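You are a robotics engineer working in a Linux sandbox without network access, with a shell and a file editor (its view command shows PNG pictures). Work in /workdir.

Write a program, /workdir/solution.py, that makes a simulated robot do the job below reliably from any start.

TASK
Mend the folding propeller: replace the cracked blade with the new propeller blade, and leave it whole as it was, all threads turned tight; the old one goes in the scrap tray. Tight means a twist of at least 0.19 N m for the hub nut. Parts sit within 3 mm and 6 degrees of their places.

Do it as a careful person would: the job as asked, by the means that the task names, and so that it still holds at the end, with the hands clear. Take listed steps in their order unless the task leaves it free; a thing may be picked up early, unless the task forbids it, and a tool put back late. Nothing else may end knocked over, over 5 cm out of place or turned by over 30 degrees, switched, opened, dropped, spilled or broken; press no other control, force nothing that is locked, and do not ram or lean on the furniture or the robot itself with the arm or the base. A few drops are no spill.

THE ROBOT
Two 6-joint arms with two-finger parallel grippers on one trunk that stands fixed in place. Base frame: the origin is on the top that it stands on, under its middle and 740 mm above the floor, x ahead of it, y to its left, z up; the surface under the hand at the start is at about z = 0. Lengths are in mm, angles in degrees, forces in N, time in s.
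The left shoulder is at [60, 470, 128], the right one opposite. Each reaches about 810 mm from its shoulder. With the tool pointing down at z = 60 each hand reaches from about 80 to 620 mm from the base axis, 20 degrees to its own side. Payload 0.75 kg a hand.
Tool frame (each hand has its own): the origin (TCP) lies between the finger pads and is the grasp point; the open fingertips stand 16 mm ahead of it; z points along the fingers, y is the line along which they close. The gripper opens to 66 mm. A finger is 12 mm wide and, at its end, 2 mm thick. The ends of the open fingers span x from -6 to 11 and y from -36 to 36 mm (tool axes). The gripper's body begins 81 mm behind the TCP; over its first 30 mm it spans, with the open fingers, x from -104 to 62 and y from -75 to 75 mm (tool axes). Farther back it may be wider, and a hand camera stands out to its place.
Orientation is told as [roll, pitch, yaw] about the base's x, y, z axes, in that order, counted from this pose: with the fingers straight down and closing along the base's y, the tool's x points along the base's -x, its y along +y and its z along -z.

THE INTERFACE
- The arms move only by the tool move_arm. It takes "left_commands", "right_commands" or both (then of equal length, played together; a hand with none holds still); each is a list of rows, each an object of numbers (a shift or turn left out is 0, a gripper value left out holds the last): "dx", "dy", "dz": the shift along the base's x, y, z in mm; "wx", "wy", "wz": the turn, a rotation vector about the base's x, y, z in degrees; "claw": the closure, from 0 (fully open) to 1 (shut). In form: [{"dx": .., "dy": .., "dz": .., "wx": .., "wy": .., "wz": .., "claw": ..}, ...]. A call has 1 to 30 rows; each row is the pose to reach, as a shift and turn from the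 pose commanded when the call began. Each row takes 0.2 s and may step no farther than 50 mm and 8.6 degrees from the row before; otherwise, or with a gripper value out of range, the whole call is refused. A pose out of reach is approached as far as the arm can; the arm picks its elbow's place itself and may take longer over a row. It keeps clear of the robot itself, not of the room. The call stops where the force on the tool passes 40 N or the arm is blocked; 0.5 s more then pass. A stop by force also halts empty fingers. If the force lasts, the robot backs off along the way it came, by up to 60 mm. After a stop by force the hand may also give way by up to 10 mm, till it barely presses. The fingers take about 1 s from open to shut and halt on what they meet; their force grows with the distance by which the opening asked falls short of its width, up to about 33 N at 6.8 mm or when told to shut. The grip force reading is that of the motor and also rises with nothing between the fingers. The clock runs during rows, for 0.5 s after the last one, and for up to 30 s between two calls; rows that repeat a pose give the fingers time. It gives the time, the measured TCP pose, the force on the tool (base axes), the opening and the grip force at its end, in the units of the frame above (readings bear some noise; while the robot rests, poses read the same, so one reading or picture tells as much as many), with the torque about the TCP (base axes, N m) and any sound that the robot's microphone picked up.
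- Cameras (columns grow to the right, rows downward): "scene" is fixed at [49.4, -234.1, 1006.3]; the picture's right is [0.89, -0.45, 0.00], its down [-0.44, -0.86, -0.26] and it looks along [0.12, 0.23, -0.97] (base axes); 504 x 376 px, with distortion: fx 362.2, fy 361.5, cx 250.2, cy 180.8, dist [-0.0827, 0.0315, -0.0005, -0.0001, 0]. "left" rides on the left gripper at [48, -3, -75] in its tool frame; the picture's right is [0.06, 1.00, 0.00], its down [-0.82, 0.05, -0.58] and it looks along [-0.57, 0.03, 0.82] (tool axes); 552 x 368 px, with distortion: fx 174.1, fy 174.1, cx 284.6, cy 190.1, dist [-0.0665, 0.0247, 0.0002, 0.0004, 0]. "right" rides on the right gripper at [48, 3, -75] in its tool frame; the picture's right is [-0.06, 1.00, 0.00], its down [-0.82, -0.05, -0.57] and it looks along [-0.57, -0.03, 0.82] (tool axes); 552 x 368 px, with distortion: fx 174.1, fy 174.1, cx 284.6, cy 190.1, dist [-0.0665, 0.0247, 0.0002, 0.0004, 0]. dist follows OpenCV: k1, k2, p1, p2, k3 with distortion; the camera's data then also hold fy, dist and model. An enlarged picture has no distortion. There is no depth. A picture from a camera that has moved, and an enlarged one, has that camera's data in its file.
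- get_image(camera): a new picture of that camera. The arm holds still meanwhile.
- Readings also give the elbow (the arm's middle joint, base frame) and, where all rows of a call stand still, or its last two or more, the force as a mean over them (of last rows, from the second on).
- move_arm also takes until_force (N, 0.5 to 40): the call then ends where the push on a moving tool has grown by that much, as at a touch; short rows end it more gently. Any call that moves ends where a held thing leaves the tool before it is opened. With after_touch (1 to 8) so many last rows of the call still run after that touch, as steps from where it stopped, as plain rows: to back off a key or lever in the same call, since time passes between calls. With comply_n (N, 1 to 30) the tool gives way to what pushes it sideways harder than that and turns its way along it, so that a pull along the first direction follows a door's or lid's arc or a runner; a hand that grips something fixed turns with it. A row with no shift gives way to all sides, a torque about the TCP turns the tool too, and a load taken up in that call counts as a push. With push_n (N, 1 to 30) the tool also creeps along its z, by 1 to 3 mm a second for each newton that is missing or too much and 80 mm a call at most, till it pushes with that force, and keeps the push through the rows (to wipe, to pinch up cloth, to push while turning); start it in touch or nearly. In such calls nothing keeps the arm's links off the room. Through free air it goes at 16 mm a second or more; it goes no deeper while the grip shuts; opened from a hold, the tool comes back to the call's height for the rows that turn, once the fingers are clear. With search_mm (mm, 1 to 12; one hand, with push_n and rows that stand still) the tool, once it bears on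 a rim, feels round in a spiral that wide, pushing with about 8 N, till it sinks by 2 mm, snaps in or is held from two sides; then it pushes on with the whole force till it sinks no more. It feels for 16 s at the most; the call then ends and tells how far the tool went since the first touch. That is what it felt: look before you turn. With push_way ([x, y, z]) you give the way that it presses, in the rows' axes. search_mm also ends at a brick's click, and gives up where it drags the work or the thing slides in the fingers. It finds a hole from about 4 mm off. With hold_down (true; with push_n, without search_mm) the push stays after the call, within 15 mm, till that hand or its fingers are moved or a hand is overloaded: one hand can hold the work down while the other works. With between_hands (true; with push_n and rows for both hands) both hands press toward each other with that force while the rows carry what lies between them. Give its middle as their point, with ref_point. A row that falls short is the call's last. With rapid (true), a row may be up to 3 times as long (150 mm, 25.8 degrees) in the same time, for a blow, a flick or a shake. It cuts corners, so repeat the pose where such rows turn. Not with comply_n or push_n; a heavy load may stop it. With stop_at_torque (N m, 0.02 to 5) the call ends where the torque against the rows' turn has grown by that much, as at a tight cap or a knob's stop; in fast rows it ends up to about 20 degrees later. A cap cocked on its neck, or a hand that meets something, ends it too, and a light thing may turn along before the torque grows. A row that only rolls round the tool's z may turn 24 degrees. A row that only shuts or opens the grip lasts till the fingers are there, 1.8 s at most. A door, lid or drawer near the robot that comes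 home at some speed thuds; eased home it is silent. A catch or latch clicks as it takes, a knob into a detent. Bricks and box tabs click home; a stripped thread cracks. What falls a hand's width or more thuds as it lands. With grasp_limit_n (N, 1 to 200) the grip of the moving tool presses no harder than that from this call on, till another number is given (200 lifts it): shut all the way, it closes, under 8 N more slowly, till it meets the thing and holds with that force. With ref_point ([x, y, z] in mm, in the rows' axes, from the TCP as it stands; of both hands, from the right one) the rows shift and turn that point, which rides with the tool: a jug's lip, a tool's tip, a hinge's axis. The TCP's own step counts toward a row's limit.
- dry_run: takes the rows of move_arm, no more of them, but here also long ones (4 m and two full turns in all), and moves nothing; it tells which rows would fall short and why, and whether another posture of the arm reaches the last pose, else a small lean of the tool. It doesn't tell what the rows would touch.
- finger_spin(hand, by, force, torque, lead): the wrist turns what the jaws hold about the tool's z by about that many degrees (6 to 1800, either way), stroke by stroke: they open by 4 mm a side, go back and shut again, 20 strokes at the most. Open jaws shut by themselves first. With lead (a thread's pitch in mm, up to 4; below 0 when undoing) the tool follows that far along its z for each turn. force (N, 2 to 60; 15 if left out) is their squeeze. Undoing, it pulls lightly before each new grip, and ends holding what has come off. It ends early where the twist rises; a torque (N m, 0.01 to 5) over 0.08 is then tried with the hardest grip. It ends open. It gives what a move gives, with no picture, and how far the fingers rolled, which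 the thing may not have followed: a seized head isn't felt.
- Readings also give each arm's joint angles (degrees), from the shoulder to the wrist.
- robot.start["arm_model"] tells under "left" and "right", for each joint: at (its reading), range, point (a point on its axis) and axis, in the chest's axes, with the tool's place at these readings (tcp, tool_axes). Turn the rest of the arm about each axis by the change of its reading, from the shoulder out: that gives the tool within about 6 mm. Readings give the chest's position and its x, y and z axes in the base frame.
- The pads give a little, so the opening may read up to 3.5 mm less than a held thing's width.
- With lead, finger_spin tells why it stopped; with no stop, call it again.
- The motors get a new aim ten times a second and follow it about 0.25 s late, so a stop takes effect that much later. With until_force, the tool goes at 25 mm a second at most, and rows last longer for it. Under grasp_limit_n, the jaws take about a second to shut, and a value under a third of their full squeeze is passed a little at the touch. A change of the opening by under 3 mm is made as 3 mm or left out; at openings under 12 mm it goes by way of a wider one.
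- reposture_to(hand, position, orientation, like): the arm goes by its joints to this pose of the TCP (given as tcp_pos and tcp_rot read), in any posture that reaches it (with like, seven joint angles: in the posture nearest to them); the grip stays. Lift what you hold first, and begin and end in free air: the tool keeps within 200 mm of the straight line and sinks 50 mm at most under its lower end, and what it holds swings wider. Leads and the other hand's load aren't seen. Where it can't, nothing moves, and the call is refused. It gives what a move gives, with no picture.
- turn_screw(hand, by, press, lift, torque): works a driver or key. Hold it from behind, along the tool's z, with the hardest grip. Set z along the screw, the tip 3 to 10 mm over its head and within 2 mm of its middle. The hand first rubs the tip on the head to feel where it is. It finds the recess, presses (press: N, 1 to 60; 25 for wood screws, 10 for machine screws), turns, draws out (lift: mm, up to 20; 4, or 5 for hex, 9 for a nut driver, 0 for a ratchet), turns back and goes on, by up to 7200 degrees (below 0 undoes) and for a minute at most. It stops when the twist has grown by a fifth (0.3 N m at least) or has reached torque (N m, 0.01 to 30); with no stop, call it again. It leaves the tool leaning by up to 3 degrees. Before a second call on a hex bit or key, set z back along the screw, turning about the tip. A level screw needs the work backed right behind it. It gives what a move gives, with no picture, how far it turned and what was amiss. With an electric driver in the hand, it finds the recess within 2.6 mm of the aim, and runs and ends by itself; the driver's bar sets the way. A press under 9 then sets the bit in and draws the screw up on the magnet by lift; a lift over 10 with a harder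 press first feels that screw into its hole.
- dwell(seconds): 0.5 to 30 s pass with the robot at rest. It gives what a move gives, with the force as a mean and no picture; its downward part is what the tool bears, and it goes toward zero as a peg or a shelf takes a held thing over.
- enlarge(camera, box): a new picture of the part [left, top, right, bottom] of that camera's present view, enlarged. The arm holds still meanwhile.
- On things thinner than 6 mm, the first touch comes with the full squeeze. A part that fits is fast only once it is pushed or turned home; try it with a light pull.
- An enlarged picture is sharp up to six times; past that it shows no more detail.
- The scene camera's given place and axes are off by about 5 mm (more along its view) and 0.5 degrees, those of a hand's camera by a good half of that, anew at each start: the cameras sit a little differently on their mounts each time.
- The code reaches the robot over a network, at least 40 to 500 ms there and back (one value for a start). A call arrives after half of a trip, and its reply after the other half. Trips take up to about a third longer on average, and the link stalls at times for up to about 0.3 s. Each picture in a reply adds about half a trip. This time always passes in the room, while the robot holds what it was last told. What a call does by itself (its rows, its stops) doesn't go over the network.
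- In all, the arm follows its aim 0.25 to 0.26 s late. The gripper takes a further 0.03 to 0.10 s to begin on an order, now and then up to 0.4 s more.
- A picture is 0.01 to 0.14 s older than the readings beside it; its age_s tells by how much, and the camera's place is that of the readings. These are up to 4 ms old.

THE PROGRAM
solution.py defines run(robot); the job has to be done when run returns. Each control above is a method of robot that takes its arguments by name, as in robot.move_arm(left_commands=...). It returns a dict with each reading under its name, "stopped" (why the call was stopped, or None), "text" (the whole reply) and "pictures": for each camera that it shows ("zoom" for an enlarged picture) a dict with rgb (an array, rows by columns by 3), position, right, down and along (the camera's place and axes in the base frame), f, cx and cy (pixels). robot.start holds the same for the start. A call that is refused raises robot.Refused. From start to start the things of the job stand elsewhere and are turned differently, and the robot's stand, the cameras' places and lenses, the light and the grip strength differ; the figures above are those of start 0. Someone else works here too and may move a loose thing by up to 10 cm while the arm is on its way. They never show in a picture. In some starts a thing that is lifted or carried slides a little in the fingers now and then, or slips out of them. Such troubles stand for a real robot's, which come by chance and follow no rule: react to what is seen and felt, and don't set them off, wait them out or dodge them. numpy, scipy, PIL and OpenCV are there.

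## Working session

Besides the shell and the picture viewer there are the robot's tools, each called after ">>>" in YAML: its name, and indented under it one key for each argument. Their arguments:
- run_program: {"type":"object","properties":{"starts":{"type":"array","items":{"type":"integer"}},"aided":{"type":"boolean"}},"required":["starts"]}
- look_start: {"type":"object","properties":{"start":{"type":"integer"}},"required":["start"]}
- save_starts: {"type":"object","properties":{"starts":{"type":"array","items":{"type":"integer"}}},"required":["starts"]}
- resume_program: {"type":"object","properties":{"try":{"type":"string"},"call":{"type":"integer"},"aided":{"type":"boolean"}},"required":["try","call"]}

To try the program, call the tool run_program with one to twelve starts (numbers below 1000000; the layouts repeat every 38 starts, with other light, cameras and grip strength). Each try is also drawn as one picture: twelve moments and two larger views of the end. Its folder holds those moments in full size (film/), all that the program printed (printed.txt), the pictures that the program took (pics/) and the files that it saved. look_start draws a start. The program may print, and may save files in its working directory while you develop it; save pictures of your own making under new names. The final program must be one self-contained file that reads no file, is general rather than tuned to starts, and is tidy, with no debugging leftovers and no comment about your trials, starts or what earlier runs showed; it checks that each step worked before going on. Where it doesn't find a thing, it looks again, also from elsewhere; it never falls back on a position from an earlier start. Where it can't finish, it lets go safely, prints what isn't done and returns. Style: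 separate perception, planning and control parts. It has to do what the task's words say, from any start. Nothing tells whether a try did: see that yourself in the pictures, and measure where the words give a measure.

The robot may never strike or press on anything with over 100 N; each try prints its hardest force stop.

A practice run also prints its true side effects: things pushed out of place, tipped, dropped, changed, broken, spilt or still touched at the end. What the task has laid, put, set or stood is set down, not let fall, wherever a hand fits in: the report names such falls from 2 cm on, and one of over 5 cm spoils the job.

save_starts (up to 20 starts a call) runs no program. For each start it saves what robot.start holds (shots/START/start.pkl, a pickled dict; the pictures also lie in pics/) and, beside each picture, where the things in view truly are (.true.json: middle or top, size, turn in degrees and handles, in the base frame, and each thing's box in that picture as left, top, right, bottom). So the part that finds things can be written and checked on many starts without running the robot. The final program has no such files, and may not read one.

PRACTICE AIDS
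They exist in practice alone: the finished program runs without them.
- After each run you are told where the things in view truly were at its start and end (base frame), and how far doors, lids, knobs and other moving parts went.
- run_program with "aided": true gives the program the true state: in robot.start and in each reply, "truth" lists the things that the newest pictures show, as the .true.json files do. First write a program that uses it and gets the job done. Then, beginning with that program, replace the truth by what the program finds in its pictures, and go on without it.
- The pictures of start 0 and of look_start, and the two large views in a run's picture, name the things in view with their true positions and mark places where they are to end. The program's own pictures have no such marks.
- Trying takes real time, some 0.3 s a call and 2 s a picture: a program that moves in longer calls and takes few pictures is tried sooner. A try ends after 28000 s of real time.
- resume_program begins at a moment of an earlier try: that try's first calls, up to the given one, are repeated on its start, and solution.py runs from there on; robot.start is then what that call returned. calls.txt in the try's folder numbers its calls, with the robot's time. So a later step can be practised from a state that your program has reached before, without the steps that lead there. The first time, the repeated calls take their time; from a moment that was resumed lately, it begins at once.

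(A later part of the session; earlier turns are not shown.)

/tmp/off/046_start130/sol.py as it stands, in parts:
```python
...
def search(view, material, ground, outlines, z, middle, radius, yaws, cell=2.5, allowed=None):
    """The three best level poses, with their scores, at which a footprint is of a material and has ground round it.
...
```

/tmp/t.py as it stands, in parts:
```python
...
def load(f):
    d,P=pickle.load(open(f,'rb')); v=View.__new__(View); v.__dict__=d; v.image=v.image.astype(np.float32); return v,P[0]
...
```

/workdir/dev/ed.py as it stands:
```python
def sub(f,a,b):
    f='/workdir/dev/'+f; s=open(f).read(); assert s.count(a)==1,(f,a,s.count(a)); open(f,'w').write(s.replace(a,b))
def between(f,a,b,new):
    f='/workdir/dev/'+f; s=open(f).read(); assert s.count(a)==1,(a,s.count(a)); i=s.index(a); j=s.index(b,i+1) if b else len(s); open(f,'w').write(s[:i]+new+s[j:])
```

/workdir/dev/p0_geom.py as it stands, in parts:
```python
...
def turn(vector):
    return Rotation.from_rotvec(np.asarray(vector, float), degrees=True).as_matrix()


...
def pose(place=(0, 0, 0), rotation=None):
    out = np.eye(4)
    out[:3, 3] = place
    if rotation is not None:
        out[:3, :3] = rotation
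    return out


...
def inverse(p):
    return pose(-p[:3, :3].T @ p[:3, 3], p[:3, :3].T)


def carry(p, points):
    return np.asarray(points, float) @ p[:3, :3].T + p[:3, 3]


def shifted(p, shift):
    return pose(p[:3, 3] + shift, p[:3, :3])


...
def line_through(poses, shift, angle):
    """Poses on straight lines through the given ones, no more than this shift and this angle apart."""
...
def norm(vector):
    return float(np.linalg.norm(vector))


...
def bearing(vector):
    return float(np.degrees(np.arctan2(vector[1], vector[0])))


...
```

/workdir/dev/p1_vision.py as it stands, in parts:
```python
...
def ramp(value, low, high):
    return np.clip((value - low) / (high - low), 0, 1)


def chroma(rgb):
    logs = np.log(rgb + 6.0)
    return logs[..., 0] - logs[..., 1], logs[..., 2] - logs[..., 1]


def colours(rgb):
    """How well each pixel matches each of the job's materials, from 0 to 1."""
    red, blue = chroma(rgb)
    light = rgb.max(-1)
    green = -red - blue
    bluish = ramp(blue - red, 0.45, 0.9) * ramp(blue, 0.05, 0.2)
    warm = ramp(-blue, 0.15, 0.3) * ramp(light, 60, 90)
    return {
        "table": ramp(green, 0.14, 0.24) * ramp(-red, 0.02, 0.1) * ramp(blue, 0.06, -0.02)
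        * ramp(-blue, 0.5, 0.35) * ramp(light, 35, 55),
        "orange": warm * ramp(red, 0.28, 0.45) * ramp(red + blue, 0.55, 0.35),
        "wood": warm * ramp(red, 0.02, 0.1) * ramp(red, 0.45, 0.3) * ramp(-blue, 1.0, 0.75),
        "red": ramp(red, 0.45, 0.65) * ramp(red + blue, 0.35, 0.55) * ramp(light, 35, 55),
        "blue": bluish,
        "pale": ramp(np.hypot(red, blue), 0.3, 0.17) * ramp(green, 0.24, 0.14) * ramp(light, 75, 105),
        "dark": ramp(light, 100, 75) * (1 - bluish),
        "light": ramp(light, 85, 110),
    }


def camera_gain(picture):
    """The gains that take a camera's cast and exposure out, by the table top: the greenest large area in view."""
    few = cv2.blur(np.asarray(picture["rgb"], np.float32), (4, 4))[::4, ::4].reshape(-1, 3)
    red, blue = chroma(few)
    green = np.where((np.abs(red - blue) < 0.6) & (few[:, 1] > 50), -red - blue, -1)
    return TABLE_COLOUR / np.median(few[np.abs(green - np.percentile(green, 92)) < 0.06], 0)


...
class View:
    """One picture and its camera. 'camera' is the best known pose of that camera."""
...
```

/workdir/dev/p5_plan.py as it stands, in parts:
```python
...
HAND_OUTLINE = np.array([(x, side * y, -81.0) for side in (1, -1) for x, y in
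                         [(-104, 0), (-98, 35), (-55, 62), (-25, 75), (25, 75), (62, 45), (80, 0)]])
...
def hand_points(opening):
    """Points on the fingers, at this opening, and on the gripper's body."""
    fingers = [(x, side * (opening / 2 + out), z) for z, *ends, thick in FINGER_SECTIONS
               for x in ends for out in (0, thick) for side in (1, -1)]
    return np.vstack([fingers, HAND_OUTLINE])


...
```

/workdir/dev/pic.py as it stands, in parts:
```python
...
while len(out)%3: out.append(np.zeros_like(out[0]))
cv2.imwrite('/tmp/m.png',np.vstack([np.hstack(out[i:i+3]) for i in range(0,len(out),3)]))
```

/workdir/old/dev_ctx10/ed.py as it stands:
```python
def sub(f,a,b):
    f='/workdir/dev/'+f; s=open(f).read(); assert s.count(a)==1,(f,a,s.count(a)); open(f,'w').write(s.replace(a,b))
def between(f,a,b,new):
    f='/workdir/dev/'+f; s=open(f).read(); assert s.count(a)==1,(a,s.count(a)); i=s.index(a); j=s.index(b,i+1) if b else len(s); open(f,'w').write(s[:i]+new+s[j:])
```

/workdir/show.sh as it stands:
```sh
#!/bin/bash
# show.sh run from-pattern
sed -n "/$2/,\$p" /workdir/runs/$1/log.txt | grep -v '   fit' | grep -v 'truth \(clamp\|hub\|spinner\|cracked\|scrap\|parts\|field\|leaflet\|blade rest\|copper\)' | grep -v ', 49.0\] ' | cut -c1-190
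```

```bash
cd /workdir; python3 - <<'E'
import pickle,collections
o=pickle.load(open('runs/050_start160/probe.pkl','rb'))
print(len(o)); 
c=collections.Counter(r[:200] for *_,res in o for r in res)
for k,v in c.most_common(8): print(v,repr(k))
def code(r):
    if 'body' in r: return 'B'
    if 'out of reach' in r: return 'R'
    if 'REF' in r: return 'X'
    if 'short' in r and 'no row' not in r.lower(): return '?'
    return '.'
T=collections.defaultdict(dict)
for s,b,l,y,t,res in o: T[(s,b,l)][y]=''.join(code(r) for r in res)
for k,v in T.items(): print(k,' '.join(v.get(y,'--') for y in range(-135,181,45)))
E
```

```text
264
169 'every row is in reach'
5 "right hand would fall short: row 4 (row 4: the arm would meet the robot's body; short by 21.0 mm and 0.0 degrees; no clear posture reaches the last pose from here)"
4 "left hand would fall short: row 4 (row 4: the arm would meet the robot's body; short by 19.0 mm and 0.0 degrees; no clear posture reaches the last pose from here)"
4 "left hand would fall short: row 4 (row 4: the arm would meet the robot's body; short by 26.0 mm and 0.0 degrees; no clear posture reaches the last pose from here)"
4 "left hand would fall short: row 4 (row 4: the arm would meet the robot's body; short by 11.0 mm and 0.0 degrees; no clear posture reaches the last pose from here)"
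4 "left hand would fall short: row 4 (row 4: the arm would meet the robot's body; short by 23.0 mm and 0.0 degrees; no clear posture reaches the last pose from here)"
4 "right hand would fall short: row 4 (row 4: the arm would meet the robot's body; short by 38.0 mm and 0.0 degrees; no clear posture reaches the last pose from here)"
4 "right hand would fall short: row 4 (row 4: the arm would meet the robot's body; short by 15.0 mm and 0.0 degrees; no clear posture reaches the last pose from here)"
('left', -30, 0) ?? ?? ?? ?? ?? ?? ?? --
('left', -30, 20) ?? ?? ?? ?? ?? ?? ?? ??
('left', -30, 35) ?? ?? ?? ?? ?? ?? ?? ??
('left', 0, 0) ?? BB B. B. B. B. B. --
('left', 0, 20) ?? .. B. B. B. .. B. B.
('left', 0, 35) ?? .. B. B. B. .. B. B.
('left', 30, 0) ?? BB B. B. B. B. B. --
('left', 30, 20) ?? B. .. B. B. .. .. --
('left', 30, 35) -- .. .. B. B. .. .. --
('left', 60, 0) ?? B. BB B. BB B. B. --
('left', 60, 20) ?? B. B. B. B. B. .. --
('left', 60, 35) -- B. .. .. B. B. .. --
('left', 90, 0) ?? BB BB B. BB BB BB ??
('left', 90, 20) ?? B. B. B. B. B. B. ??
('left', 90, 35) ?? B. B. .. B. ?. -- ??
('left', 135, 0) ?? BB BB BB BB BB BB ??
('left', 135, 20) ?? BB BB BB BB BB ?B ??
('left', 135, 35) ?? B. B. BB .B B. -- ??
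('right', -135, 0) BB BB BB BB BB BB ?? ??
('right', -135, 20) ?? BB BB BB BB BB ?? ??
('right', -135, 35) -- B. .B B. B. B. ?? ??
('right', -90, 0) B. BB BB B. BB BB ?? ??
('right', -90, 20) B. B. B. B. BB B. ?? ??
('right', -90, 35) -- ?. B. .. B. B. ?? ??
('right', -60, 0) B. B. BB B. BB B. ?? --
('right', -60, 20) .. B. B. B. B. B. ?? --
('right', -60, 35) .. B. B. .. .. B. -- --
('right', -30, 0) B. B. B. B. B. BB ?? --
('right', -30, 20) .. .. B. B. .. B. ?? --
('right', -30, 35) .. .. B. B. .. .. -- --
('right', 0, 0) B. B. B. B. B. BB ?? --
('right', 0, 20) B. .. B. B. B. .. ?? B.
('right', 0, 35) B. .. B. B. B. .. ?? B.
('right', 30, 0) ?? ?? ?? ?? ?? ?? ?? --
('right', 30, 20) ?? ?? ?? ?? ?? ?? ?? ??
('right', 30, 35) ?? ?? ?? ?? ?? ?? ?? ??
```

```bash
cd /workdir; python3 - <<'E'
import pickle,collections,re
import numpy as np
o=pickle.load(open('runs/050_start160/probe.pkl','rb'))
for s,b,l,y,t,res in o:
    if s=='left' and b in(30,60):
        m=re.search(r'row (\d): ([^;]*); short by ([\d.]+) mm',res[0])
        print(s,b,l,y,np.round(t[:3,3]),(m.group(1),m.group(2)[:30],m.group(3)) if m else res[0][:60])
E
./show.sh 049_start160 'DROP' | head -120
```

```text
left 30 0 -135 [51. 34. 24.] ('2', 'joint 6 at its end (1 is at th', '1.0')
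left 30 0 -90 [50. 31. 24.] ('4', "the arm would meet the robot's", '23.0')
left 30 0 -45 [51. 28. 24.] ('4', "the arm would meet the robot's", '55.0')
left 30 0 0 [54. 27. 24.] ('4', "the arm would meet the robot's", '45.0')
left 30 0 45 [57. 28. 24.] ('4', "the arm would meet the robot's", '44.0')
left 30 0 90 [58. 31. 24.] ('4', "the arm would meet the robot's", '12.0')
left 30 0 135 [57. 34. 24.] ('4', "the arm would meet the robot's", '9.0')
left 30 20 -135 [56. 37. 23.] ('2', 'joint 6 at its end (1 is at th', '1.0')
left 30 20 -90 [55. 34. 24.] ('4', "the arm would meet the robot's", '7.0')
left 30 20 -45 [56. 31. 24.] every row is in reach
left 30 20 0 [59. 30. 24.] ('4', "the arm would meet the robot's", '28.0')
left 30 20 45 [61. 31. 23.] ('4', "the arm would meet the robot's", '25.0')
left 30 20 90 [62. 34. 22.] every row is in reach
left 30 20 135 [61. 36. 22.] every row is in reach
left 30 35 -90 [58. 36. 23.] every row is in reach
left 30 35 -45 [59. 33. 23.] every row is in reach
left 30 35 0 [62. 32. 22.] ('4', "the arm would meet the robot's", '19.0')
left 30 35 45 [64. 33. 21.] ('4', "the arm would meet the robot's", '20.0')
left 30 35 90 [65. 35. 19.] every row is in reach
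left 30 35 135 [64. 38. 19.] every row is in reach
left 60 0 -135 [28. 57. 24.] ('2', 'joint 6 at its end (1 is at th', '2.0')
left 60 0 -90 [27. 54. 24.] ('4', "the arm would meet the robot's", '45.0')
left 60 0 -45 [28. 51. 24.] ('4', "the arm would meet the robot's", '69.0')
left 60 0 0 [31. 50. 24.] ('4', "the arm would meet the robot's", '23.0')
left 60 0 45 [34. 51. 24.] ('4', "the arm would meet the robot's", '45.0')
left 60 0 90 [35. 54. 24.] ('4', "the arm would meet the robot's", '41.0')
left 60 0 135 [34. 57. 24.] ('4', "the arm would meet the robot's", '16.0')
left 60 20 -135 [31. 61. 23.] ('2', 'joint 6 at its end (1 is at th', '2.0')
left 60 20 -90 [30. 59. 24.] ('4', "the arm would meet the robot's", '25.0')
left 60 20 -45 [31. 56. 24.] ('4', "the arm would meet the robot's", '10.0')
left 60 20 0 [34. 55. 24.] ('4', "the arm would meet the robot's", '8.0')
left 60 20 45 [37. 56. 23.] ('4', "the arm would meet the robot's", '28.0')
left 60 20 90 [38. 58. 22.] ('4', "the arm would meet the robot's", '23.0')
left 60 20 135 [36. 61. 22.] every row is in reach
left 60 35 -90 [32. 62. 22.] ('4', "the arm would meet the robot's", '18.0')
left 60 35 -45 [33. 59. 23.] every row is in reach
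left 60 35 0 [36. 58. 23.] every row is in reach
left 60 35 45 [39. 59. 22.] ('4', "the arm would meet the robot's", '23.0')
left 60 35 90 [39. 61. 20.] ('4', "the arm would meet the robot's", '19.0')
left 60 35 135 [38. 64. 19.] every row is in reach
#149 DROP ('clamp bar', 1, 'carry', 0.18) [110.51  31.72 116.43   0.13  -0.08 -90.15]
#152 TROUBLE the held thing left the tool 213.60
#152    truth propeller blade [102.0, 305.0, 28.0] 17.00 0
#158 bearing [ 0.61 -0.05  0.81 -0.22 -0.11  0.16] 0.87 585 [0.07 0.19 0.33 0.17 0.15 0.05]
#158 find clamp bar [0.86, 0.73, 0.6, 0.59, 0.54, 0.51, 0.48, 0.47, 0.39]
#158 grip clamp bar left [ 3.  0. 18.  0.  0.  0.] [ 41.64  47.9   -0.63 -21.8    2.89 -68.55] 239.07
#158 drag [  40.13   49.84   23.01    0.      0.   -134.95] [-42.1  101.63   0.  ]
#161 TROUBLE the left arm did not get there: out of reach 224.60
#161    truth propeller blade [102.0, 305.0, 28.0] 17.00 0
#167 bearing [-0.36 -0.79 -0.31 -0.04  0.12 -0.1 ] 0.67 406 [0.15 0.27 0.42 0.19 0.2  0.07]
#167 find clamp bar [0.83, 0.69, 0.58, 0.57, 0.52, 0.51, 0.51, 0.44, 0.38]
#167 grip clamp bar right [ 3.  0. 18.  0.  0.  0.] [ 44.02  47.93  -1.92   2.68  -3.85 111.74] 360.97
#169 drag [  40.14   48.76   22.34    0.      0.   -134.95] [ 22.96 -55.43   0.  ]
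#173 TROUBLE the right arm did not get there: out of reach 253.00
#173    truth propeller blade [102.0, 305.0, 28.0] 17.00 0
#184 find clamp bar [0.52, 0.41, 0.38]
#188 bearing [ 0.01 -0.45  1.13  0.35  0.16  0.13] 0.63 391 [0.12 0.12 0.31 0.17 0.21 0.07]
#188 find clamp bar [0.84, 0.71, 0.57, 0.56, 0.55, 0.5, 0.48, 0.46, 0.4]
#188 grip clamp bar right [ 3.  0. 18.  0.  0.  0.] [ 43.93  48.59  -1.4    0.06  -0.36 112.08] 334.73
#190 drag [  39.5    49.73   22.62    0.      0.   -134.95] [ 22.96 -55.43   0.  ]
#194 TROUBLE the right arm did not get there: out of reach 311.70
#194    truth propeller blade [102.0, 305.0, 28.0] 17.00 0
#203 bearing [-0.1   0.17 -1.04 -0.32 -0.14 -0.07] 0.65 397 [0.15 0.27 0.41 0.18 0.2  0.07]
#203 find clamp bar [0.82, 0.69, 0.57, 0.56, 0.52, 0.5, 0.49, 0.47, 0.37]
#203 grip clamp bar right [ 3.  0. 18.  0.  0.  0.] [ 44.18  48.03  -2.32   0.12  -0.38 111.95] 341.81
#205 drag [  39.77   49.17   21.7     0.      0.   -134.95] [ 22.96 -55.43   0.  ]
#209 TROUBLE the right arm did not get there: out of reach 354.80
#209    truth propeller blade [102.0, 305.0, 28.0] 17.00 0
#218 bearing [-0.03  0.22 -0.33 -0.1  -0.1  -0.06] 0.70 418 [0.15 0.26 0.41 0.19 0.2  0.07]
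#218 find clamp bar [0.83, 0.69, 0.58, 0.57, 0.52, 0.51, 0.51, 0.44, 0.37]
#218 grip clamp bar right [ 3.  0. 18.  0.  0.  0.] [ 43.87  47.83  -1.96   4.09  -3.5  111.8 ] 372.68
#220 TROUBLE the left arm did not get there: out of reach 378.30
#220    truth propeller blade [102.0, 305.0, 28.0] 17.00 0
#223 grip clamp bar right [ 3.  0. 18.  0.  0.  0.] [ 43.87  47.83  -1.96   4.09  -3.5  111.8 ] 372.68
#225 TROUBLE the left arm did not get there: out of reach 382.90
#225    truth propeller blade [102.0, 305.0, 28.0] 17.00 0
#230 TROUBLE the left arm did not get there: out of reach 387.40
#230    truth propeller blade [102.0, 305.0, 28.0] 17.00 0
#234 REFUSED reposture_to it found no way there; nothing moved
#234 TROUBLE reposture_to was refused: it found no way there; nothing moved 391.10
#234    truth propeller blade [102.0, 305.0, 28.0] 17.00 0
#234 REFUSED reposture_to it found no way there; nothing moved
#237 REFUSED reposture_to it found no way there; nothing moved
#237 TROUBLE reposture_to was refused: it found no way there; nothing moved 394.10
#237    truth propeller blade [102.0, 305.0, 28.0] 17.00 0
#237 REFUSED reposture_to it found no way there; nothing moved
#239 REFUSED reposture_to it found no way there; nothing moved
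#239 TROUBLE reposture_to was refused: it found no way there; nothing moved 396.30
#239    truth propeller blade [102.0, 305.0, 28.0] 17.00 0
#239 REFUSED reposture_to it found no way there; nothing moved
#241 REFUSED reposture_to it found no way there; nothing moved
#241 TROUBLE reposture_to was refused: it found no way there; nothing moved 398.40
#241    truth propeller blade [102.0, 305.0, 28.0] 17.00 0
#241 REFUSED reposture_to it found no way there; nothing moved
#243 REFUSED reposture_to it found no way there; nothing moved
#243 TROUBLE reposture_to was refused: it found no way there; nothing moved 400.60
#243    truth propeller blade [102.0, 305.0, 28.0] 17.00 0
#243 REFUSED reposture_to it found no way there; nothing moved
#245 REFUSED reposture_to it found no way there; nothing moved
#245 TROUBLE reposture_to was refused: it found no way there; nothing moved 402.70
#245    truth propeller blade [102.0, 305.0, 28.0] 17.00 0
#245 REFUSED reposture_to it found no way there; nothing moved
```

```bash
cd /workdir/dev; cat > /tmp/k.py <<'E'
import pickle,collections,re,sys
import numpy as np
src=''.join(open(f'/workdir/dev/{f}').read() for f in ['p0_geom.py','p1_vision.py','p2_shapes.py','p3_find.py','p4_arm.py','p5_plan.py'])
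exec('\n'.join(l for l in src.split('\n') if '#DBG' not in l))
o=pickle.load(open('/workdir/runs/050_start160/probe.pkl','rb'))
rows=[]
for s,b,l,y,t,res in o:
    m=re.search(r'row (\d): ([^;]*); short by ([\d.]+) mm',res[0])
    way=turn(b*Z)@X
    if m and 'body' in m.group(2) and m.group(1)=='4': p=shifted(t,float(m.group(3))*way); hit=1
    elif not m: p=t; hit=0
    else: continue
    def r(P): return np.linalg.norm(carry(p,P)[:,:2],axis=1).min()
    body=np.array(line_through([pose(x) for x in np.vstack([HAND_OUTLINE[:7],HAND_OUTLINE[7:][::-1]])],5,5))[:,:3,3]
    rel=inverse(p)@np.r_[0,0,60,1]
    rows.append((hit,s,b,l,y,round(r(body)),round(r(hand_points(66)[:-14])),round(bearing(rel))))
for r in sorted(rows,key=lambda r:(r[3],r[-1])): print(r)
E
python3 /tmp/k.py | awk '{printf "%s   ",$0; if(NR%3==0) print ""}'
```

```text
(1, 'left', 0, 0, -90, 15, 104, -180)   (1, 'left', 90, 0, 0, 30, 119, -180)   (1, 'left', 135, 0, 45, 41, 129, -180)   
(1, 'right', -60, 0, 45, 23, 102, -165)   (1, 'left', 30, 0, -45, 10, 89, -164)   (1, 'left', 60, 0, 0, 9, 51, -149)   
(1, 'right', -30, 0, 90, 5, 55, -149)   (1, 'left', 0, 0, -45, 13, 46, -133)   (1, 'left', 90, 0, 45, 15, 48, -133)   
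(1, 'left', 135, 0, 90, 13, 46, -133)   (1, 'right', -135, 0, 0, 14, 47, -133)   (1, 'right', -90, 0, 45, 14, 47, -133)   
(1, 'left', 30, 0, 0, 26, 40, -118)   (1, 'right', -60, 0, 90, 28, 42, -118)   (1, 'left', 60, 0, 45, 28, 39, -103)   
(1, 'left', 0, 0, 0, 29, 42, -88)   (1, 'left', 90, 0, 90, 30, 43, -88)   (1, 'left', 135, 0, 135, 31, 44, -88)   
(1, 'right', -135, 0, 45, 31, 44, -88)   (1, 'right', -90, 0, 90, 33, 46, -88)   (1, 'left', 30, 0, 45, 28, 39, -73)   
(1, 'left', 60, 0, 90, 30, 43, -58)   (1, 'left', 0, 0, 45, 19, 48, -43)   (1, 'left', 90, 0, 135, 19, 48, -43)   
(1, 'right', -135, 0, 90, 21, 50, -43)   (1, 'right', 0, 0, -135, 20, 49, -43)   (1, 'left', 30, 0, 90, 3, 48, -29)   
(1, 'left', 60, 0, 135, 7, 61, -14)   (1, 'right', -30, 0, -135, 1, 55, -14)   (1, 'left', 0, 0, 90, 2, 67, 0)   
(1, 'right', 0, 0, -90, 2, 67, 0)   (1, 'left', 30, 0, 135, 0, 55, 14)   (1, 'right', -60, 0, -135, 6, 60, 14)   
(1, 'right', -30, 0, -90, 3, 48, 29)   (1, 'left', 0, 0, 135, 19, 48, 43)   (1, 'left', 135, 0, -90, 20, 49, 43)   
(1, 'right', -90, 0, -135, 19, 48, 43)   (1, 'right', 0, 0, -45, 20, 49, 43)   (1, 'right', -60, 0, -90, 26, 39, 58)   
(1, 'right', -30, 0, -45, 28, 39, 73)   (1, 'left', 90, 0, -90, 28, 41, 88)   (1, 'left', 135, 0, -45, 30, 43, 88)   
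(1, 'right', -135, 0, -135, 30, 43, 88)   (1, 'right', -90, 0, -90, 29, 42, 88)   (1, 'right', 0, 0, 0, 29, 42, 88)   
(1, 'right', -60, 0, -45, 29, 40, 103)   (1, 'left', 60, 0, -90, 26, 40, 118)   (1, 'right', -30, 0, 0, 28, 42, 118)   
(1, 'left', 90, 0, -45, 14, 47, 133)   (1, 'left', 135, 0, 0, 12, 45, 133)   (1, 'right', -135, 0, -90, 14, 47, 133)   
(1, 'right', -90, 0, -45, 15, 48, 133)   (1, 'right', 0, 0, 45, 14, 47, 133)   (1, 'left', 30, 0, -90, 9, 51, 149)   
(1, 'right', -60, 0, 0, 8, 51, 149)   (1, 'right', -30, 0, 45, 10, 89, 164)   (1, 'left', 60, 0, -45, 24, 103, 165)   
(1, 'right', -135, 0, -45, 43, 131, 180)   (1, 'right', -90, 0, 0, 31, 120, 180)   (1, 'right', 0, 0, 90, 15, 104, 180)   
(0, 'left', 0, 20, -90, 6, 66, -180)   (1, 'left', 90, 20, 0, 17, 87, -180)   (1, 'left', 135, 20, 45, 36, 104, -180)   
(0, 'left', 30, 20, -45, 5, 57, -164)   (1, 'right', -60, 20, 45, 8, 69, -164)   (1, 'left', 60, 20, 0, 13, 56, -149)   
(1, 'right', -30, 20, 90, 12, 55, -149)   (1, 'left', 0, 20, -45, 33, 53, -133)   (1, 'left', 90, 20, 45, 33, 53, -133)   
(1, 'left', 135, 20, 90, 35, 55, -133)   (1, 'right', -135, 20, 0, 35, 55, -133)   (1, 'right', -90, 20, 45, 35, 55, -133)   
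(1, 'left', 30, 20, 0, 47, 50, -118)   (1, 'right', -60, 20, 90, 46, 49, -118)   (1, 'left', 60, 20, 45, 49, 48, -103)   
(1, 'left', 0, 20, 0, 51, 51, -88)   (1, 'left', 90, 20, 90, 51, 51, -88)   (1, 'right', -135, 20, 45, 54, 54, -88)   
(1, 'right', -90, 20, 90, 54, 54, -88)   (1, 'right', 0, 20, 180, 51, 51, -88)   (1, 'left', 30, 20, 45, 47, 47, -73)   
(1, 'left', 60, 20, 90, 50, 51, -58)   (1, 'left', 0, 20, 45, 41, 54, -43)   (1, 'left', 90, 20, 135, 42, 55, -43)   
(1, 'right', -135, 20, 90, 42, 55, -43)   (1, 'right', 0, 20, -135, 42, 55, -43)   (0, 'left', 30, 20, 90, 28, 50, -29)   
(0, 'left', 60, 20, 135, 28, 58, -14)   (0, 'right', -30, 20, -135, 28, 58, -14)   (0, 'left', 0, 20, 90, 24, 66, 0)   
(0, 'right', 0, 20, -90, 24, 66, 0)   (0, 'left', 30, 20, 135, 28, 58, 14)   (0, 'right', -60, 20, -135, 28, 58, 14)   
(0, 'right', -30, 20, -90, 28, 50, 29)   (1, 'left', 0, 20, 135, 42, 55, 43)   (1, 'left', 135, 20, -90, 42, 55, 43)   
(1, 'right', -90, 20, -135, 42, 55, 43)   (1, 'right', 0, 20, -45, 42, 55, 43)   (1, 'right', -60, 20, -90, 50, 51, 58)   
(1, 'right', -30, 20, -45, 48, 48, 73)   (1, 'left', 0, 20, 180, 51, 51, 88)   (1, 'left', 90, 20, -90, 50, 50, 88)   
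(1, 'left', 135, 20, -45, 51, 51, 88)   (1, 'right', -90, 20, -90, 53, 53, 88)   (1, 'right', 0, 20, 0, 51, 51, 88)   
(1, 'right', -60, 20, -45, 49, 48, 103)   (1, 'left', 60, 20, -90, 44, 47, 118)   (1, 'right', -30, 20, 0, 47, 50, 118)   
(1, 'left', 90, 20, -45, 32, 52, 133)   (1, 'left', 135, 20, 0, 32, 52, 133)   (1, 'right', -135, 20, -90, 34, 54, 133)   
(1, 'right', -90, 20, -45, 33, 53, 133)   (1, 'right', 0, 20, 45, 35, 55, 133)   (1, 'left', 30, 20, -90, 12, 55, 149)   
(1, 'right', -60, 20, 0, 13, 56, 149)   (1, 'left', 60, 20, -45, 5, 66, 164)   (0, 'right', -30, 20, 45, 5, 57, 164)   
(1, 'right', -135, 20, -45, 37, 105, 180)   (1, 'right', -90, 20, 0, 15, 85, 180)   (0, 'right', 0, 20, 90, 6, 66, 180)   
(0, 'left', 0, 35, -90, 29, 67, -180)   (0, 'left', 90, 35, 0, 29, 67, -180)   (0, 'left', 135, 35, 45, 29, 67, -180)   
(0, 'left', 30, 35, -45, 30, 60, -164)   (0, 'right', -60, 35, 45, 30, 60, -164)   (0, 'left', 60, 35, 0, 37, 52, -149)   
(0, 'right', -30, 35, 90, 37, 52, -149)   (1, 'left', 0, 35, -45, 58, 55, -133)   (1, 'left', 90, 35, 45, 59, 56, -133)   
(1, 'left', 135, 35, 90, 58, 55, -133)   (1, 'right', -135, 35, 0, 60, 57, -133)   (1, 'right', -90, 35, 45, 58, 55, -133)   
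(1, 'left', 30, 35, 0, 70, 55, -118)   (1, 'right', -60, 35, 90, 70, 55, -118)   (1, 'left', 60, 35, 45, 76, 56, -103)   
(1, 'left', 0, 35, 0, 77, 55, -88)   (1, 'right', -135, 35, 45, 79, 57, -88)   (1, 'right', -90, 35, 90, 79, 57, -88)   
(1, 'right', 0, 35, 180, 78, 56, -88)   (1, 'left', 30, 35, 45, 74, 53, -73)   (1, 'left', 60, 35, 90, 77, 56, -58)   
(1, 'left', 0, 35, 45, 70, 54, -43)   (1, 'right', -135, 35, 90, 70, 54, -43)   (1, 'right', 0, 35, -135, 68, 52, -43)   
(0, 'left', 30, 35, 90, 59, 52, -29)   (0, 'left', 60, 35, 135, 59, 60, -14)   (0, 'right', -30, 35, -135, 59, 60, -14)   
(0, 'left', 0, 35, 90, 55, 67, 0)   (0, 'right', 0, 35, -90, 55, 67, 0)   (0, 'left', 30, 35, 135, 59, 60, 14)   
(0, 'right', -60, 35, -135, 59, 60, 14)   (0, 'right', -30, 35, -90, 59, 52, 29)   (1, 'left', 0, 35, 135, 68, 52, 43)   
(1, 'left', 135, 35, -90, 70, 54, 43)   (1, 'right', 0, 35, -45, 68, 52, 43)   (1, 'right', -60, 35, -90, 75, 54, 58)   
(1, 'right', -30, 35, -45, 75, 54, 73)   (1, 'left', 0, 35, 180, 78, 56, 88)   (1, 'left', 90, 35, -90, 76, 54, 88)   
(1, 'left', 135, 35, -45, 77, 55, 88)   (1, 'right', 0, 35, 0, 78, 56, 88)   (1, 'right', -60, 35, -45, 74, 54, 103)   
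(1, 'left', 60, 35, -90, 69, 54, 118)   (1, 'right', -30, 35, 0, 70, 55, 118)   (1, 'left', 90, 35, -45, 57, 54, 133)   
(1, 'left', 135, 35, 0, 57, 54, 133)   (1, 'right', -135, 35, -90, 58, 55, 133)   (1, 'right', -90, 35, -45, 56, 53, 133)   
(1, 'right', 0, 35, 45, 60, 57, 133)   (0, 'left', 30, 35, -90, 37, 52, 149)   (0, 'right', -60, 35, 0, 37, 52, 149)   
(0, 'left', 60, 35, -45, 30, 60, 164)   (0, 'right', -30, 35, 45, 30, 60, 164)   (0, 'right', -135, 35, -45, 29, 67, 180)   
(0, 'right', -90, 35, 0, 29, 67, 180)   (0, 'right', 0, 35, 90, 29, 67, 180)   
```

```bash
cd /workdir; cp -r dev old/dev_ctx11; cat /tmp/t.py; ./show.sh 049_start142 'DROP' | head -60; ls /tmp/off | head -50
```

```text
import sys,glob,pickle,numpy as np
sys.path.insert(0,'/tmp/off/046_start130')
import sol; from sol import *
def load(f):
    d,P=pickle.load(open(f,'rb')); v=View.__new__(View); v.__dict__=d; v.image=v.image.astype(np.float32); return v,P[0]
def share(v,place):
    spots=np.array([(x,y,1) for x in np.arange(50,150,2.) for y in np.linspace(-0.8,0.8,9)*np.interp(x,*np.array(BLADE_SECTIONS).T[:2])])
    px=v.pixels(carry(place,spots)); seen=v.shows(px); k=colours(v.lookup(v.image,px))
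    return np.maximum(k['orange'],k['wood'])[seen].mean(), seen.mean()
for f in sorted(glob.glob('/tmp/off/046*/v*_wing.pkl')):
    v,p=load(f); out=[]
    for a in (0,6,-8,12,-15,20):
        g=p@flat_pose((0,0,0),a); r=fit([v],WING,g,[1,1,2,1,2,4],8); out.append(f'{r.support:.2f}/{gap(r.pose,g)[5]:+.0f}/{share(v,g)[0]:.2f}')
    print(f[9:22],out)
v,p=load('/workdir/runs/048_start143/v401_bearing.pkl'); g=p@BLADE_SEATS[0]; r=fit([v],WING,g,[1,1,2,1,2,4],8); print(r.support,gap(r.pose,g),share(v,g))
#161 DROP ('cracked blade', 1, 'carry', 0.32) [ 223.16   32.59  118.39    0.34    0.42 -101.61]
#164 TROUBLE the held thing left the tool 315.40
#164    truth propeller blade [263.0, 398.0, 28.0] -18.00 0
#170 tray 0.78 [ 186. -256.    0.    0.    0.   24.] [ 186.45 -262.29   -0.89    2.86    0.34   25.62] 0.68 160 [1.68 1.74 1.91 0.48 0.54 0.73]
#173 bearing [ 2.71 -1.19  1.67 -0.21 -0.01 -0.03] 0.79 177 [0.14 0.18 0.52 0.34 0.25 0.12]
#173 find cracked blade [0.72, 0.62, 0.6, 0.6, 0.51, 0.49, 0.42, 0.39, 0.38]
#173    truth propeller blade [263.0, 398.0, 28.0] -18.00 0
#173 grip cracked blade right [  13.5   -0.    17.5    0.     0.  -180. ] [ 161.71  -13.84   -6.66    7.57   -2.45 -102.58] 85.81
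#175 drag [ 133.08 -136.39   17.86    0.      0.     89.65] [-42.43 -42.43   0.  ]
#179 press 12.0 right [ 133.32 -137.66   26.95    0.09    0.39   89.72] F [-1.7, -10.2, 2.4] T [-0.4, -0.01, 0.03] w 0.00 g 25.90 t 360.30
#180 press 10.0 right [ 133.32 -134.07   30.74   -0.11   -0.82   89.6 ] F [1.0, 2.3, -5.8] T [-0.37, 0.13, -0.03] w 0.00 g 26.20 t 361.60
#181 press 8.0 right [ 132.71 -136.35   24.56   -0.08   -0.41   89.66] F [-0.2, 0.6, 4.8] T [-0.05, 0.02, -0.03] w 0.00 g 25.90 t 363.40
#182 press 6.0 right [ 133.83 -136.29   23.57   -0.01    0.09   89.58] F [-3.5, -11.8, -0.2] T [0.34, -0.09, -0.02] w 0.00 g 25.90 t 364.90
#183 press 4.0 right [ 132.95 -135.16   21.56   -0.1    -0.31   89.64] F [1.1, 3.4, 6.0] T [-0.37, 0.12, 0.02] w 0.00 g 26.00 t 366.30
#184 press 2.0 right [ 132.46 -136.58   19.39   -0.03    0.     89.63] F [-0.8, 3.2, 5.7] T [-0.39, 0.09, -0.1] w 0.00 g 26.20 t 368.00
#185 press 0.0 right [ 133.18 -136.97   18.22   -0.04    0.     89.62] F [-0.7, -0.1, 6.0] T [-0.38, 0.1, -0.1] w 0.00 g 25.20 t 369.40
#186 press -2.0 right [ 133.34 -135.69   17.66   -0.13   -0.3    89.6 ] F [-1.0, 0.6, 14.8] T [-0.41, 0.14, -0.03] w 0.00 g 25.80 t 371.00
#186 drag from right [ 133.34 -135.69   17.66   -0.13   -0.3    89.6 ] F [-1.0, 0.6, 14.8] T [-0.41, 0.14, -0.03] w 0.00 g 25.80 t 371.00
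#186    truth propeller blade [263.0, 398.0, 28.0] -18.00 0
#187 drag to right [  90.12 -177.02   18.9     0.19   -0.79   89.32] F [2.6, 11.7, -2.5] T [-0.36, 0.08, -0.04] w 0.00 g 26.10 t 375.60
#187    truth propeller blade [263.0, 398.0, 28.0] -18.00 0
#191 find cracked blade [0.86, 0.84, 0.72, 0.71, 0.59, 0.58, 0.45, 0.45, 0.42]
#191    truth propeller blade [263.0, 398.0, 28.0] -18.00 0
#191 grip cracked blade right [  15.48   -0.     17.85    0.     -8.   -180.  ] [ 162.92  -15.46   -4.19    1.96   -5.67 -102.39] 118.76
#191 drag [ 135.14 -137.5    27.64    0.      0.     89.65] [-42.43 -42.43   0.  ]
#195 press 12.0 right [ 134.51 -137.68   39.83    0.21   -0.12   89.21] F [0.9, 2.8, 5.9] T [-0.4, -0.01, 0.03] w 0.00 g 23.10 t 394.70
#196 press 10.0 right [ 134.43 -138.2    37.18    0.24    0.15   90.  ] F [1.0, 2.4, 5.7] T [-0.37, 0.11, -0.13] w 0.00 g 23.20 t 396.40
#197 press 8.0 right [ 135.17 -137.95   34.93    0.03    0.04   90.08] F [0.0, 3.5, 6.9] T [-0.37, 0.17, -0.07] w 0.00 g 23.90 t 397.80
#198 press 6.0 right [ 135.31 -137.5    33.26   -0.14   -0.04   89.56] F [1.5, 3.3, 6.2] T [-0.38, 0.14, -0.02] w 0.00 g 23.10 t 399.30
#199 press 4.0 right [ 134.45 -138.23   30.91   -0.07    0.17   89.65] F [1.3, 3.2, 6.7] T [-0.34, 0.09, -0.11] w 0.00 g 22.90 t 400.70
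#200 press 2.0 right [ 134.99 -137.96   29.11    0.2     0.17   89.72] F [-0.1, 1.9, 5.8] T [-0.4, -0.02, 0.02] w 0.00 g 23.20 t 402.10
#201 press 0.0 right [ 135.51 -138.22   27.23   -0.01    0.17   89.71] F [1.8, 2.6, 5.7] T [-0.37, 0.17, -0.06] w 0.00 g 22.90 t 403.50
#202 press -2.0 right [ 134.33 -136.89   25.22   -0.09   -0.22   89.68] F [-0.1, 3.3, 6.5] T [-0.38, 0.04, 0.05] w 0.00 g 23.30 t 404.90
#203 press -4.0 right [ 135.27 -137.6    22.78   -0.11   -0.23   89.65] F [-0.6, 3.2, 5.6] T [-0.34, -0.02, 0.01] w 0.00 g 23.10 t 406.40
#204 press -6.0 right [ 135.35 -137.68   21.9    -0.04    0.08   89.66] F [-2.6, -12.3, -0.8] T [0.38, -0.13, -0.01] w 0.00 g 23.60 t 407.70
#205 press -8.0 right [ 134.94 -138.05   19.03    0.24   -0.     89.61] F [-0.4, 2.6, 4.5] T [-0.38, 0.01, 0.02] w 0.00 g 23.40 t 409.40
#206 press -10.0 right [ 134.57 -137.9    17.36    0.13    0.1    89.61] F [-0.1, -1.3, 4.9] T [-0.38, 0.17, -0.03] w 0.00 g 23.10 t 411.00
#207 press -12.0 right [ 135.29 -137.23   17.06   -0.06   -0.12   89.7 ] F [0.9, 6.0, 13.9] T [-0.36, 0.2, -0.09] w 0.00 g 23.10 t 412.40
#208 press -14.0 right [ 135.34 -136.75   16.98   -0.15   -0.42   89.69] F [0.4, 2.6, 20.0] T [-0.37, 0.24, -0.09] w 0.00 g 22.90 t 414.00
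#208 drag from right [ 135.34 -136.75   16.98   -0.15   -0.42   89.69] F [0.4, 2.6, 20.0] T [-0.37, 0.24, -0.09] w 0.00 g 22.90 t 414.00
#208    truth propeller blade [263.0, 398.0, 28.0] -18.00 0
#209 drag to right [  92.02 -178.07   16.71   -0.13   -0.72   89.51] F [2.2, 12.7, -3.9] T [-0.24, 0.08, -0.07] w 0.00 g 23.20 t 418.60
#209    truth propeller blade [263.0, 398.0, 28.0] -18.00 0
#213 find cracked blade [0.83, 0.81, 0.7, 0.69, 0.58, 0.57, 0.45, 0.45, 0.44]
#213    truth propeller blade [263.0, 398.0, 28.0] -18.00 0
#213 grip cracked blade right [  13.5   -0.    17.5    0.     0.  -180. ] [ 138.72  -44.14   -0.31    0.18   -0.62 -105.38] 6.00
#216 find cracked blade [0.66, 0.63, 0.54, 0.51, 0.47, 0.43, 0.4, 0.39, 0.33]
#216    truth propeller blade [263.0, 398.0, 28.0] -18.00 0
#220 close cracked blade [ 136.96  -41.85    1.31    0.42   -1.96 -105.1 ] [-0.31  0.26  0.55 -0.74 -0.12  0.37] 0.89 266 [0.09 0.15 0.27 0.43 0.57 0.08]
#224 shut on cracked blade right [134.06 -53.45  18.13  -0.3    1.86  74.86] F [0.6, 2.9, -0.5] T [0.16, -0.03, -0.02] w 17.00 g 32.30 t 448.00
#227 load cracked blade [ -13.69   -0.1    18.15    0.2    -2.17 -179.82] [-1.2  -0.1   1.72 -0.33  2.07  0.23] 0.82 150 [0.27 0.05 0.32 0.65 0.35 0.08]
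#229 tray 0.25 [ 186.45 -266.29    0.      0.      0.     30.  ] [ 183.9  -257.77   -0.2     0.19    0.3    25.97] 0.92 47 [1.01 0.99 1.98 0.99 0.7  0.47]
#232 load cracked blade [ -13.44   -0.09   18.53    0.38   -2.92 -179.81] [ 0.25  0.01  0.38 -0.18  0.75  0.02] 0.86 144 [0.42 0.06 0.51 0.73 0.44 0.08]
#233 press 12.0 right [ 239.91 -230.61   33.22   -0.5    -2.67   25.98] F [2.4, 3.1, 4.9] T [-0.25, 0.24, -0.11] w 16.50 g 33.40 t 464.20
#234 press 10.0 right [ 239.89 -230.11   31.59   -0.3    -3.08   26.24] F [1.7, 2.9, 5.4] T [-0.27, 0.22, -0.12] w 16.50 g 33.20 t 465.60
#235 press 8.0 right [ 239.58 -231.01   29.34   -0.53   -2.71   26.34] F [-2.7, -2.8, 4.2] T [-0.3, 0.22, -0.12] w 16.50 g 33.40 t 467.00
#236 press 6.0 right [ 240.52 -229.84   28.32   -0.43   -2.89   26.12] F [0.6, 2.4, 6.8] T [-0.28, 0.28, -0.05] w 16.50 g 32.70 t 468.30
#237 press 4.0 right [ 240.52 -229.74   25.62   -0.23   -3.19   26.07] F [0.8, 1.9, 6.5] T [-0.3, 0.32, -0.09] w 16.50 g 33.10 t 469.90
#238 press 2.0 right [ 240.55 -230.27   23.59   -0.25   -3.11   26.26] F [1.4, 2.6, 6.7] T [-0.38, 0.23, -0.04] w 16.50 g 33.10 t 471.30
#239 press 0.0 right [ 240.59 -229.42   21.97   -0.26   -3.12   26.34] F [0.1, -0.1, 5.8] T [-0.31, 0.3, -0.02] w 16.50 g 33.00 t 472.70
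046_start130
046_start131
046_start132
046_start133
046_start134
046_start135
046_start136
046_start137
046_start138
046_start139
046_start140
046_start141
048_start143
```

View /workdir/runs/049_start142/v321_find.png

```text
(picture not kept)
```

```bash
cd /workdir; cat > /tmp/lib.py <<'E'
import pickle,glob,sys,numpy as np
def log(*a): pass
def keep(*a): pass
def truth(*a): pass
def st(*a): pass
def six(p): return p[:3,3]
src=''.join(open(f'/workdir/dev/{f}').read() for f in ['p0_geom.py','p1_vision.py','p2_shapes.py','p3_find.py','p4_arm.py','p5_plan.py','p6_skills.py'])
exec(src)
np.set_printoptions(precision=2,suppress=True,linewidth=170)
def load(f):
    d,P=pickle.load(open(f,'rb')); v=View.__new__(View); v.__dict__=d; v.image=v.image.astype(np.float32); return v,P
E
cat > /tmp/g.py <<'E'
exec(open('/tmp/lib.py').read())
v,P=load('/workdir/runs/049_start142/v321_find.pkl')
for y in range(100,210,10):
    c=v.image[y,287]; r,b=chroma(c); k=colours(c)
    print(y,c,round(float(r),2),round(float(b),2),{a:round(float(x),2) for a,x in k.items() if x>0.05})
print('wood')
for x,y in [(400,40),(420,20),(380,20),(370,2),(450,10)]:
    c=v.image[y,x]; r,b=chroma(c); k=colours(c)
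    print(y,c,round(float(r),2),round(float(b),2),{a:round(float(x),2) for a,x in k.items() if x>0.05})
E
python3 /tmp/g.py; ./show.sh 049_start142 'fit the new' | grep -v press | head -70
```

```text
100 [214. 106.  63.] 0.68 -0.48 {'orange': 1.0, 'light': 1.0}
110 [197. 101.  67.] 0.64 -0.38 {'orange': 1.0, 'light': 1.0}
120 [215. 107.  68.] 0.67 -0.42 {'orange': 1.0, 'light': 1.0}
130 [216. 110.  75.] 0.65 -0.36 {'orange': 1.0, 'light': 1.0}
140 [219. 118.  86.] 0.6 -0.3 {'orange': 0.99, 'light': 1.0}
150 [222. 126.  97.] 0.55 -0.25 {'orange': 0.65, 'light': 1.0}
160 [224. 137. 112.] 0.48 -0.19 {'orange': 0.28, 'light': 1.0}
170 [232. 149. 125.] 0.43 -0.17 {'orange': 0.11, 'light': 1.0}
180 [235. 156. 136.] 0.4 -0.13 {'light': 1.0}
190 [238. 163. 144.] 0.37 -0.12 {'light': 1.0}
200 [235. 162. 143.] 0.36 -0.12 {'light': 1.0}
wood
40 [184. 150. 105.] 0.2 -0.34 {'wood': 1.0, 'light': 1.0}
20 [193. 158. 112.] 0.19 -0.33 {'wood': 1.0, 'light': 1.0}
20 [197. 164. 116.] 0.18 -0.33 {'wood': 1.0, 'light': 1.0}
2 [182. 151. 110.] 0.18 -0.3 {'wood': 1.0, 'light': 1.0}
10 [205. 173. 125.] 0.16 -0.31 {'wood': 1.0, 'light': 1.0}
#247 ===== fit the new blade 485.30
#249 find new blade [0.46, 0.45, 0.44, 0.43, 0.36, 0.35]
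#249    truth propeller blade [263.0, 398.0, 28.0] -18.00 0
#251 find new blade [0.07, 0.06, 0.06, 0.06, 0.06, 0.06]
#251    truth propeller blade [263.0, 398.0, 28.0] -18.00 0
#253 find new blade [0.96, 0.94, 0.93, 0.91, 0.55, 0.48]
#253    truth propeller blade [263.0, 398.0, 28.0] -18.00 0
#256 find new blade [0.91, 0.89, 0.88, 0.88, 0.54, 0.5]
#256    truth propeller blade [263.0, 398.0, 28.0] -18.00 0
#256 grip new blade left [20.5  0.  17.5  0.   0.   0. ] [199.9  420.3   25.9   -0.52  -2.29 -17.57] 29.03
#259 find new blade [0.94, 0.92, 0.9, 0.87, 0.56, 0.46]
#259    truth propeller blade [263.0, 398.0, 28.0] -18.00 0
#263 close new blade [201.08 419.92  31.55   0.17   0.19 -18.57] [ 1.24 -0.55 -0.6   0.41  0.01 -0.13] 0.87 322 [0.05 0.03 0.3  0.38 0.19 0.05]
#267 shut on new blade left [221.   412.89  49.29   0.28   0.24 -18.43] F [1.2, -0.7, -0.2] T [0.0, -0.05, -0.04] w 17.20 g 33.20 t 535.30
#270 load new blade [20.25  0.62 19.78  0.67 -0.33  1.41] [-0.8   0.62  1.95  0.57 -0.27  1.28] 0.80 234 [0.03 0.03 0.13 0.32 0.23 0.09]
#271 DROP ('new blade', 1, 'carry', 0.66) [205.88 198.3  115.4    0.18  -0.13 -64.84]
#274 TROUBLE the held thing left the tool 547.60
#274    truth propeller blade [277.0, 159.0, 2.0] -83.00 177
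#280 bearing [-4.33  1.19 -2.98  0.19  0.24 -0.02] 0.77 465 [0.08 0.12 0.24 0.16 0.17 0.05]
#280 find new blade [0.89, 0.86, 0.73, 0.72, 0.59, 0.58, 0.44, 0.43, 0.41]
#280    truth propeller blade [277.0, 159.0, 2.0] -83.00 177
#284 uprightness 0.85 107 0.89 112
#284    truth propeller blade [277.0, 159.0, 2.0] -83.00 177
#287 uprightness 0.76 116 0.89 134
#287    truth propeller blade [277.0, 159.0, 2.0] -83.00 177
#287 grip new blade left [  0.08   0.    18.4    0.   -20.     0.  ] [263.9  226.52   3.38   1.47  -0.07 -83.25] 116.20
#287 drag [279.08  93.41  22.54   0.     0.   -90.35] [ 0. 60.  0.]
#302 drag from left [279.51  93.09  14.99   0.13  -0.32 -90.36] F [2.6, -5.3, 17.6] T [0.57, 0.01, -0.08] w 0.00 g 25.60 t 597.80
#302    truth propeller blade [278.0, 158.0, 2.0] -83.00 172
#303 drag to left [280.1  150.61  16.49   0.46  -0.72 -90.74] F [7.8, -12.0, 1.4] T [0.3, 0.15, -0.1] w 0.00 g 25.80 t 602.20
#303    truth propeller blade [276.0, 216.0, 2.0] -83.00 174
#307 find new blade [0.88, 0.86, 0.75, 0.74, 0.61, 0.6, 0.42, 0.42, 0.42]
#307    truth propeller blade [276.0, 217.0, 2.0] -83.00 177
#311 uprightness 0.93 165 0.97 170
#311    truth propeller blade [276.0, 217.0, 2.0] -83.00 177
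#314 uprightness 0.78 163 0.90 179
#314    truth propeller blade [276.0, 217.0, 2.0] -83.00 177
#318 uprightness 0.70 151 0.92 191
#318    truth propeller blade [276.0, 217.0, 2.0] -83.00 177
#318 grip new blade left [  0.08   0.    18.4    0.   -20.     0.  ] [267.9  285.92   4.86   0.16   2.83 -83.59] 10.00
#321 find new blade [0.28, 0.27, 0.24, 0.23, 0.2, 0.2, 0.19, 0.18, 0.18]
#321    truth propeller blade [276.0, 217.0, 2.0] -83.00 177
#321 TROUBLE the new blade is not where it was 642.70
#321    truth propeller blade [276.0, 217.0, 2.0] -83.00 177
#327 find new blade [0.88, 0.86, 0.73, 0.72, 0.59, 0.59, 0.45, 0.44, 0.43]
#327    truth propeller blade [276.0, 217.0, 2.0] -83.00 177
#331 uprightness 0.95 167 0.97 170
#331    truth propeller blade [276.0, 217.0, 2.0] -83.00 177
#334 uprightness 0.79 166 0.89 178
#334    truth propeller blade [276.0, 217.0, 2.0] -83.00 177
#338 uprightness 0.69 149 0.91 188
#338    truth propeller blade [276.0, 217.0, 2.0] -83.00 177
#338 grip new blade left [  0.08   0.    18.4    0.   -20.     0.  ] [267.57 285.95   4.52  -0.15   2.69 -83.65] 10.00
#341 find new blade [0.26, 0.26, 0.23, 0.22, 0.2, 0.2, 0.18, 0.18, 0.16]
#341    truth propeller blade [276.0, 217.0, 2.0] -83.00 177
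#341 TROUBLE the new blade is not where it was 689.50
#341    truth propeller blade [276.0, 217.0, 2.0] -83.00 177
#347 find new blade [0.89, 0.86, 0.73, 0.72, 0.6, 0.6, 0.43, 0.43, 0.42]
#347    truth propeller blade [276.0, 217.0, 2.0] -83.00 177
#351 uprightness 0.94 167 0.97 171
#351    truth propeller blade [276.0, 217.0, 2.0] -83.00 177
#354 uprightness 0.79 165 0.89 177
#354    truth propeller blade [276.0, 217.0, 2.0] -83.00 177
#358 uprightness 0.70 151 0.93 194
#358    truth propeller blade [276.0, 217.0, 2.0] -83.00 177
#358 grip new blade left [  0.08   0.    18.4    0.   -20.     0.  ] [268.   286.     4.35   0.06   2.74 -83.72] 10.00
#361 find new blade [0.26, 0.26, 0.24, 0.22, 0.2, 0.2, 0.18, 0.18, 0.17]
#361    truth propeller blade [276.0, 217.0, 2.0] -83.00 177
#361 TROUBLE the new blade is not where it was 736.60
#361    truth propeller blade [276.0, 217.0, 2.0] -83.00 177
```

```bash
cd /workdir/dev; cp p1_vision.py /tmp/p1_old.py; python3 - <<'E'
from ed import *
sub('p1_vision.py','''    warm = ramp(-blue, 0.15, 0.3) * ramp(light, 60, 90)
''','''    warm = ramp(-blue, 0.15, 0.3) * ramp(light, 60, 90)
    hue = -blue / np.maximum(red, 0.1)
    glaring_orange = ramp(light, 170, 200) * ramp(red, 0.2, 0.3) * ramp(hue, 0.18, 0.28) * ramp(hue, 0.9, 0.7)
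''')
sub('p1_vision.py','''"orange": warm * ramp(red, 0.28, 0.45) * ramp(red + blue, 0.55, 0.35),''','''"orange": np.maximum(warm * ramp(red, 0.28, 0.45) * ramp(red + blue, 0.55, 0.35), glaring_orange),''')
E
cat > /tmp/g.py <<'E'
exec(open('/tmp/lib.py').read())
new=colours
ns={'np':np,'cv2':cv2,'ramp':ramp,'chroma':chroma}
s=open('/tmp/p1_old.py').read(); exec(s[s.index('def colours'):s.index('def camera_gain')],ns); old=ns['colours']
import random
F=sorted(glob.glob('/workdir/runs/04[5-9]*/v*_find.pkl')+glob.glob('/workdir/runs/04[5-9]*/v*_bearing.pkl')+glob.glob('/workdir/runs/04[5-9]*/v*_tray.pkl')+glob.glob('/workdir/runs/04[5-9]*/v*_scene.pkl'))
print(len(F)); R=[]
for f in F:
    v,P=load(f); a=old(v.image); b=new(v.image); d=(b['orange']-a['orange']>0.4)&(v.hidden==0)
    R.append((int(d.sum()),f))
R.sort(reverse=True); print([r[0] for r in R[::len(R)//20]])
seen=set(); ims=[]
for n,f in R:
    run=f.split('/')[3]
    if run in seen: continue
    seen.add(run); v,P=load(f); d=(new(v.image)['orange']-old(v.image)['orange']>0.4)
    im=v.image.copy(); e=cv2.morphologyEx(d.astype(np.uint8),cv2.MORPH_GRADIENT,np.ones((2,2)))>0; im[e]=(0,0,255)
    ims.append(cv2.resize(im.astype(np.uint8)[:,:,::-1],(480,320))); print(n,f)
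    if len(ims)==12: break
cv2.imwrite('/tmp/m.png',np.vstack([np.hstack(ims[k:k+4]) for k in (0,4,8)]))
E
python3 /tmp/g.py
```

```text
4305
[2014, 771, 529, 369, 208, 105, 46, 24, 16, 11, 7, 4, 3, 1, 1, 0, 0, 0, 0, 0, 0]
2014 /workdir/runs/049_start149/v159_bearing.pkl
1985 /workdir/runs/048_start149/v152_bearing.pkl
1962 /workdir/runs/047_start21/v227_bearing.pkl
1957 /workdir/runs/046_start134/v155_bearing.pkl
1916 /workdir/runs/048_start146/v277_bearing.pkl
1889 /workdir/runs/046_start137/v161_bearing.pkl
1886 /workdir/runs/048_start147/v238_bearing.pkl
1873 /workdir/runs/046_start133/v149_bearing.pkl
1843 /workdir/runs/049_start159/v163_bearing.pkl
1815 /workdir/runs/047_start22/v274_bearing.pkl
1814 /workdir/runs/045_start125/v156_bearing.pkl
1780 /workdir/runs/047_start20/v183_bearing.pkl
```

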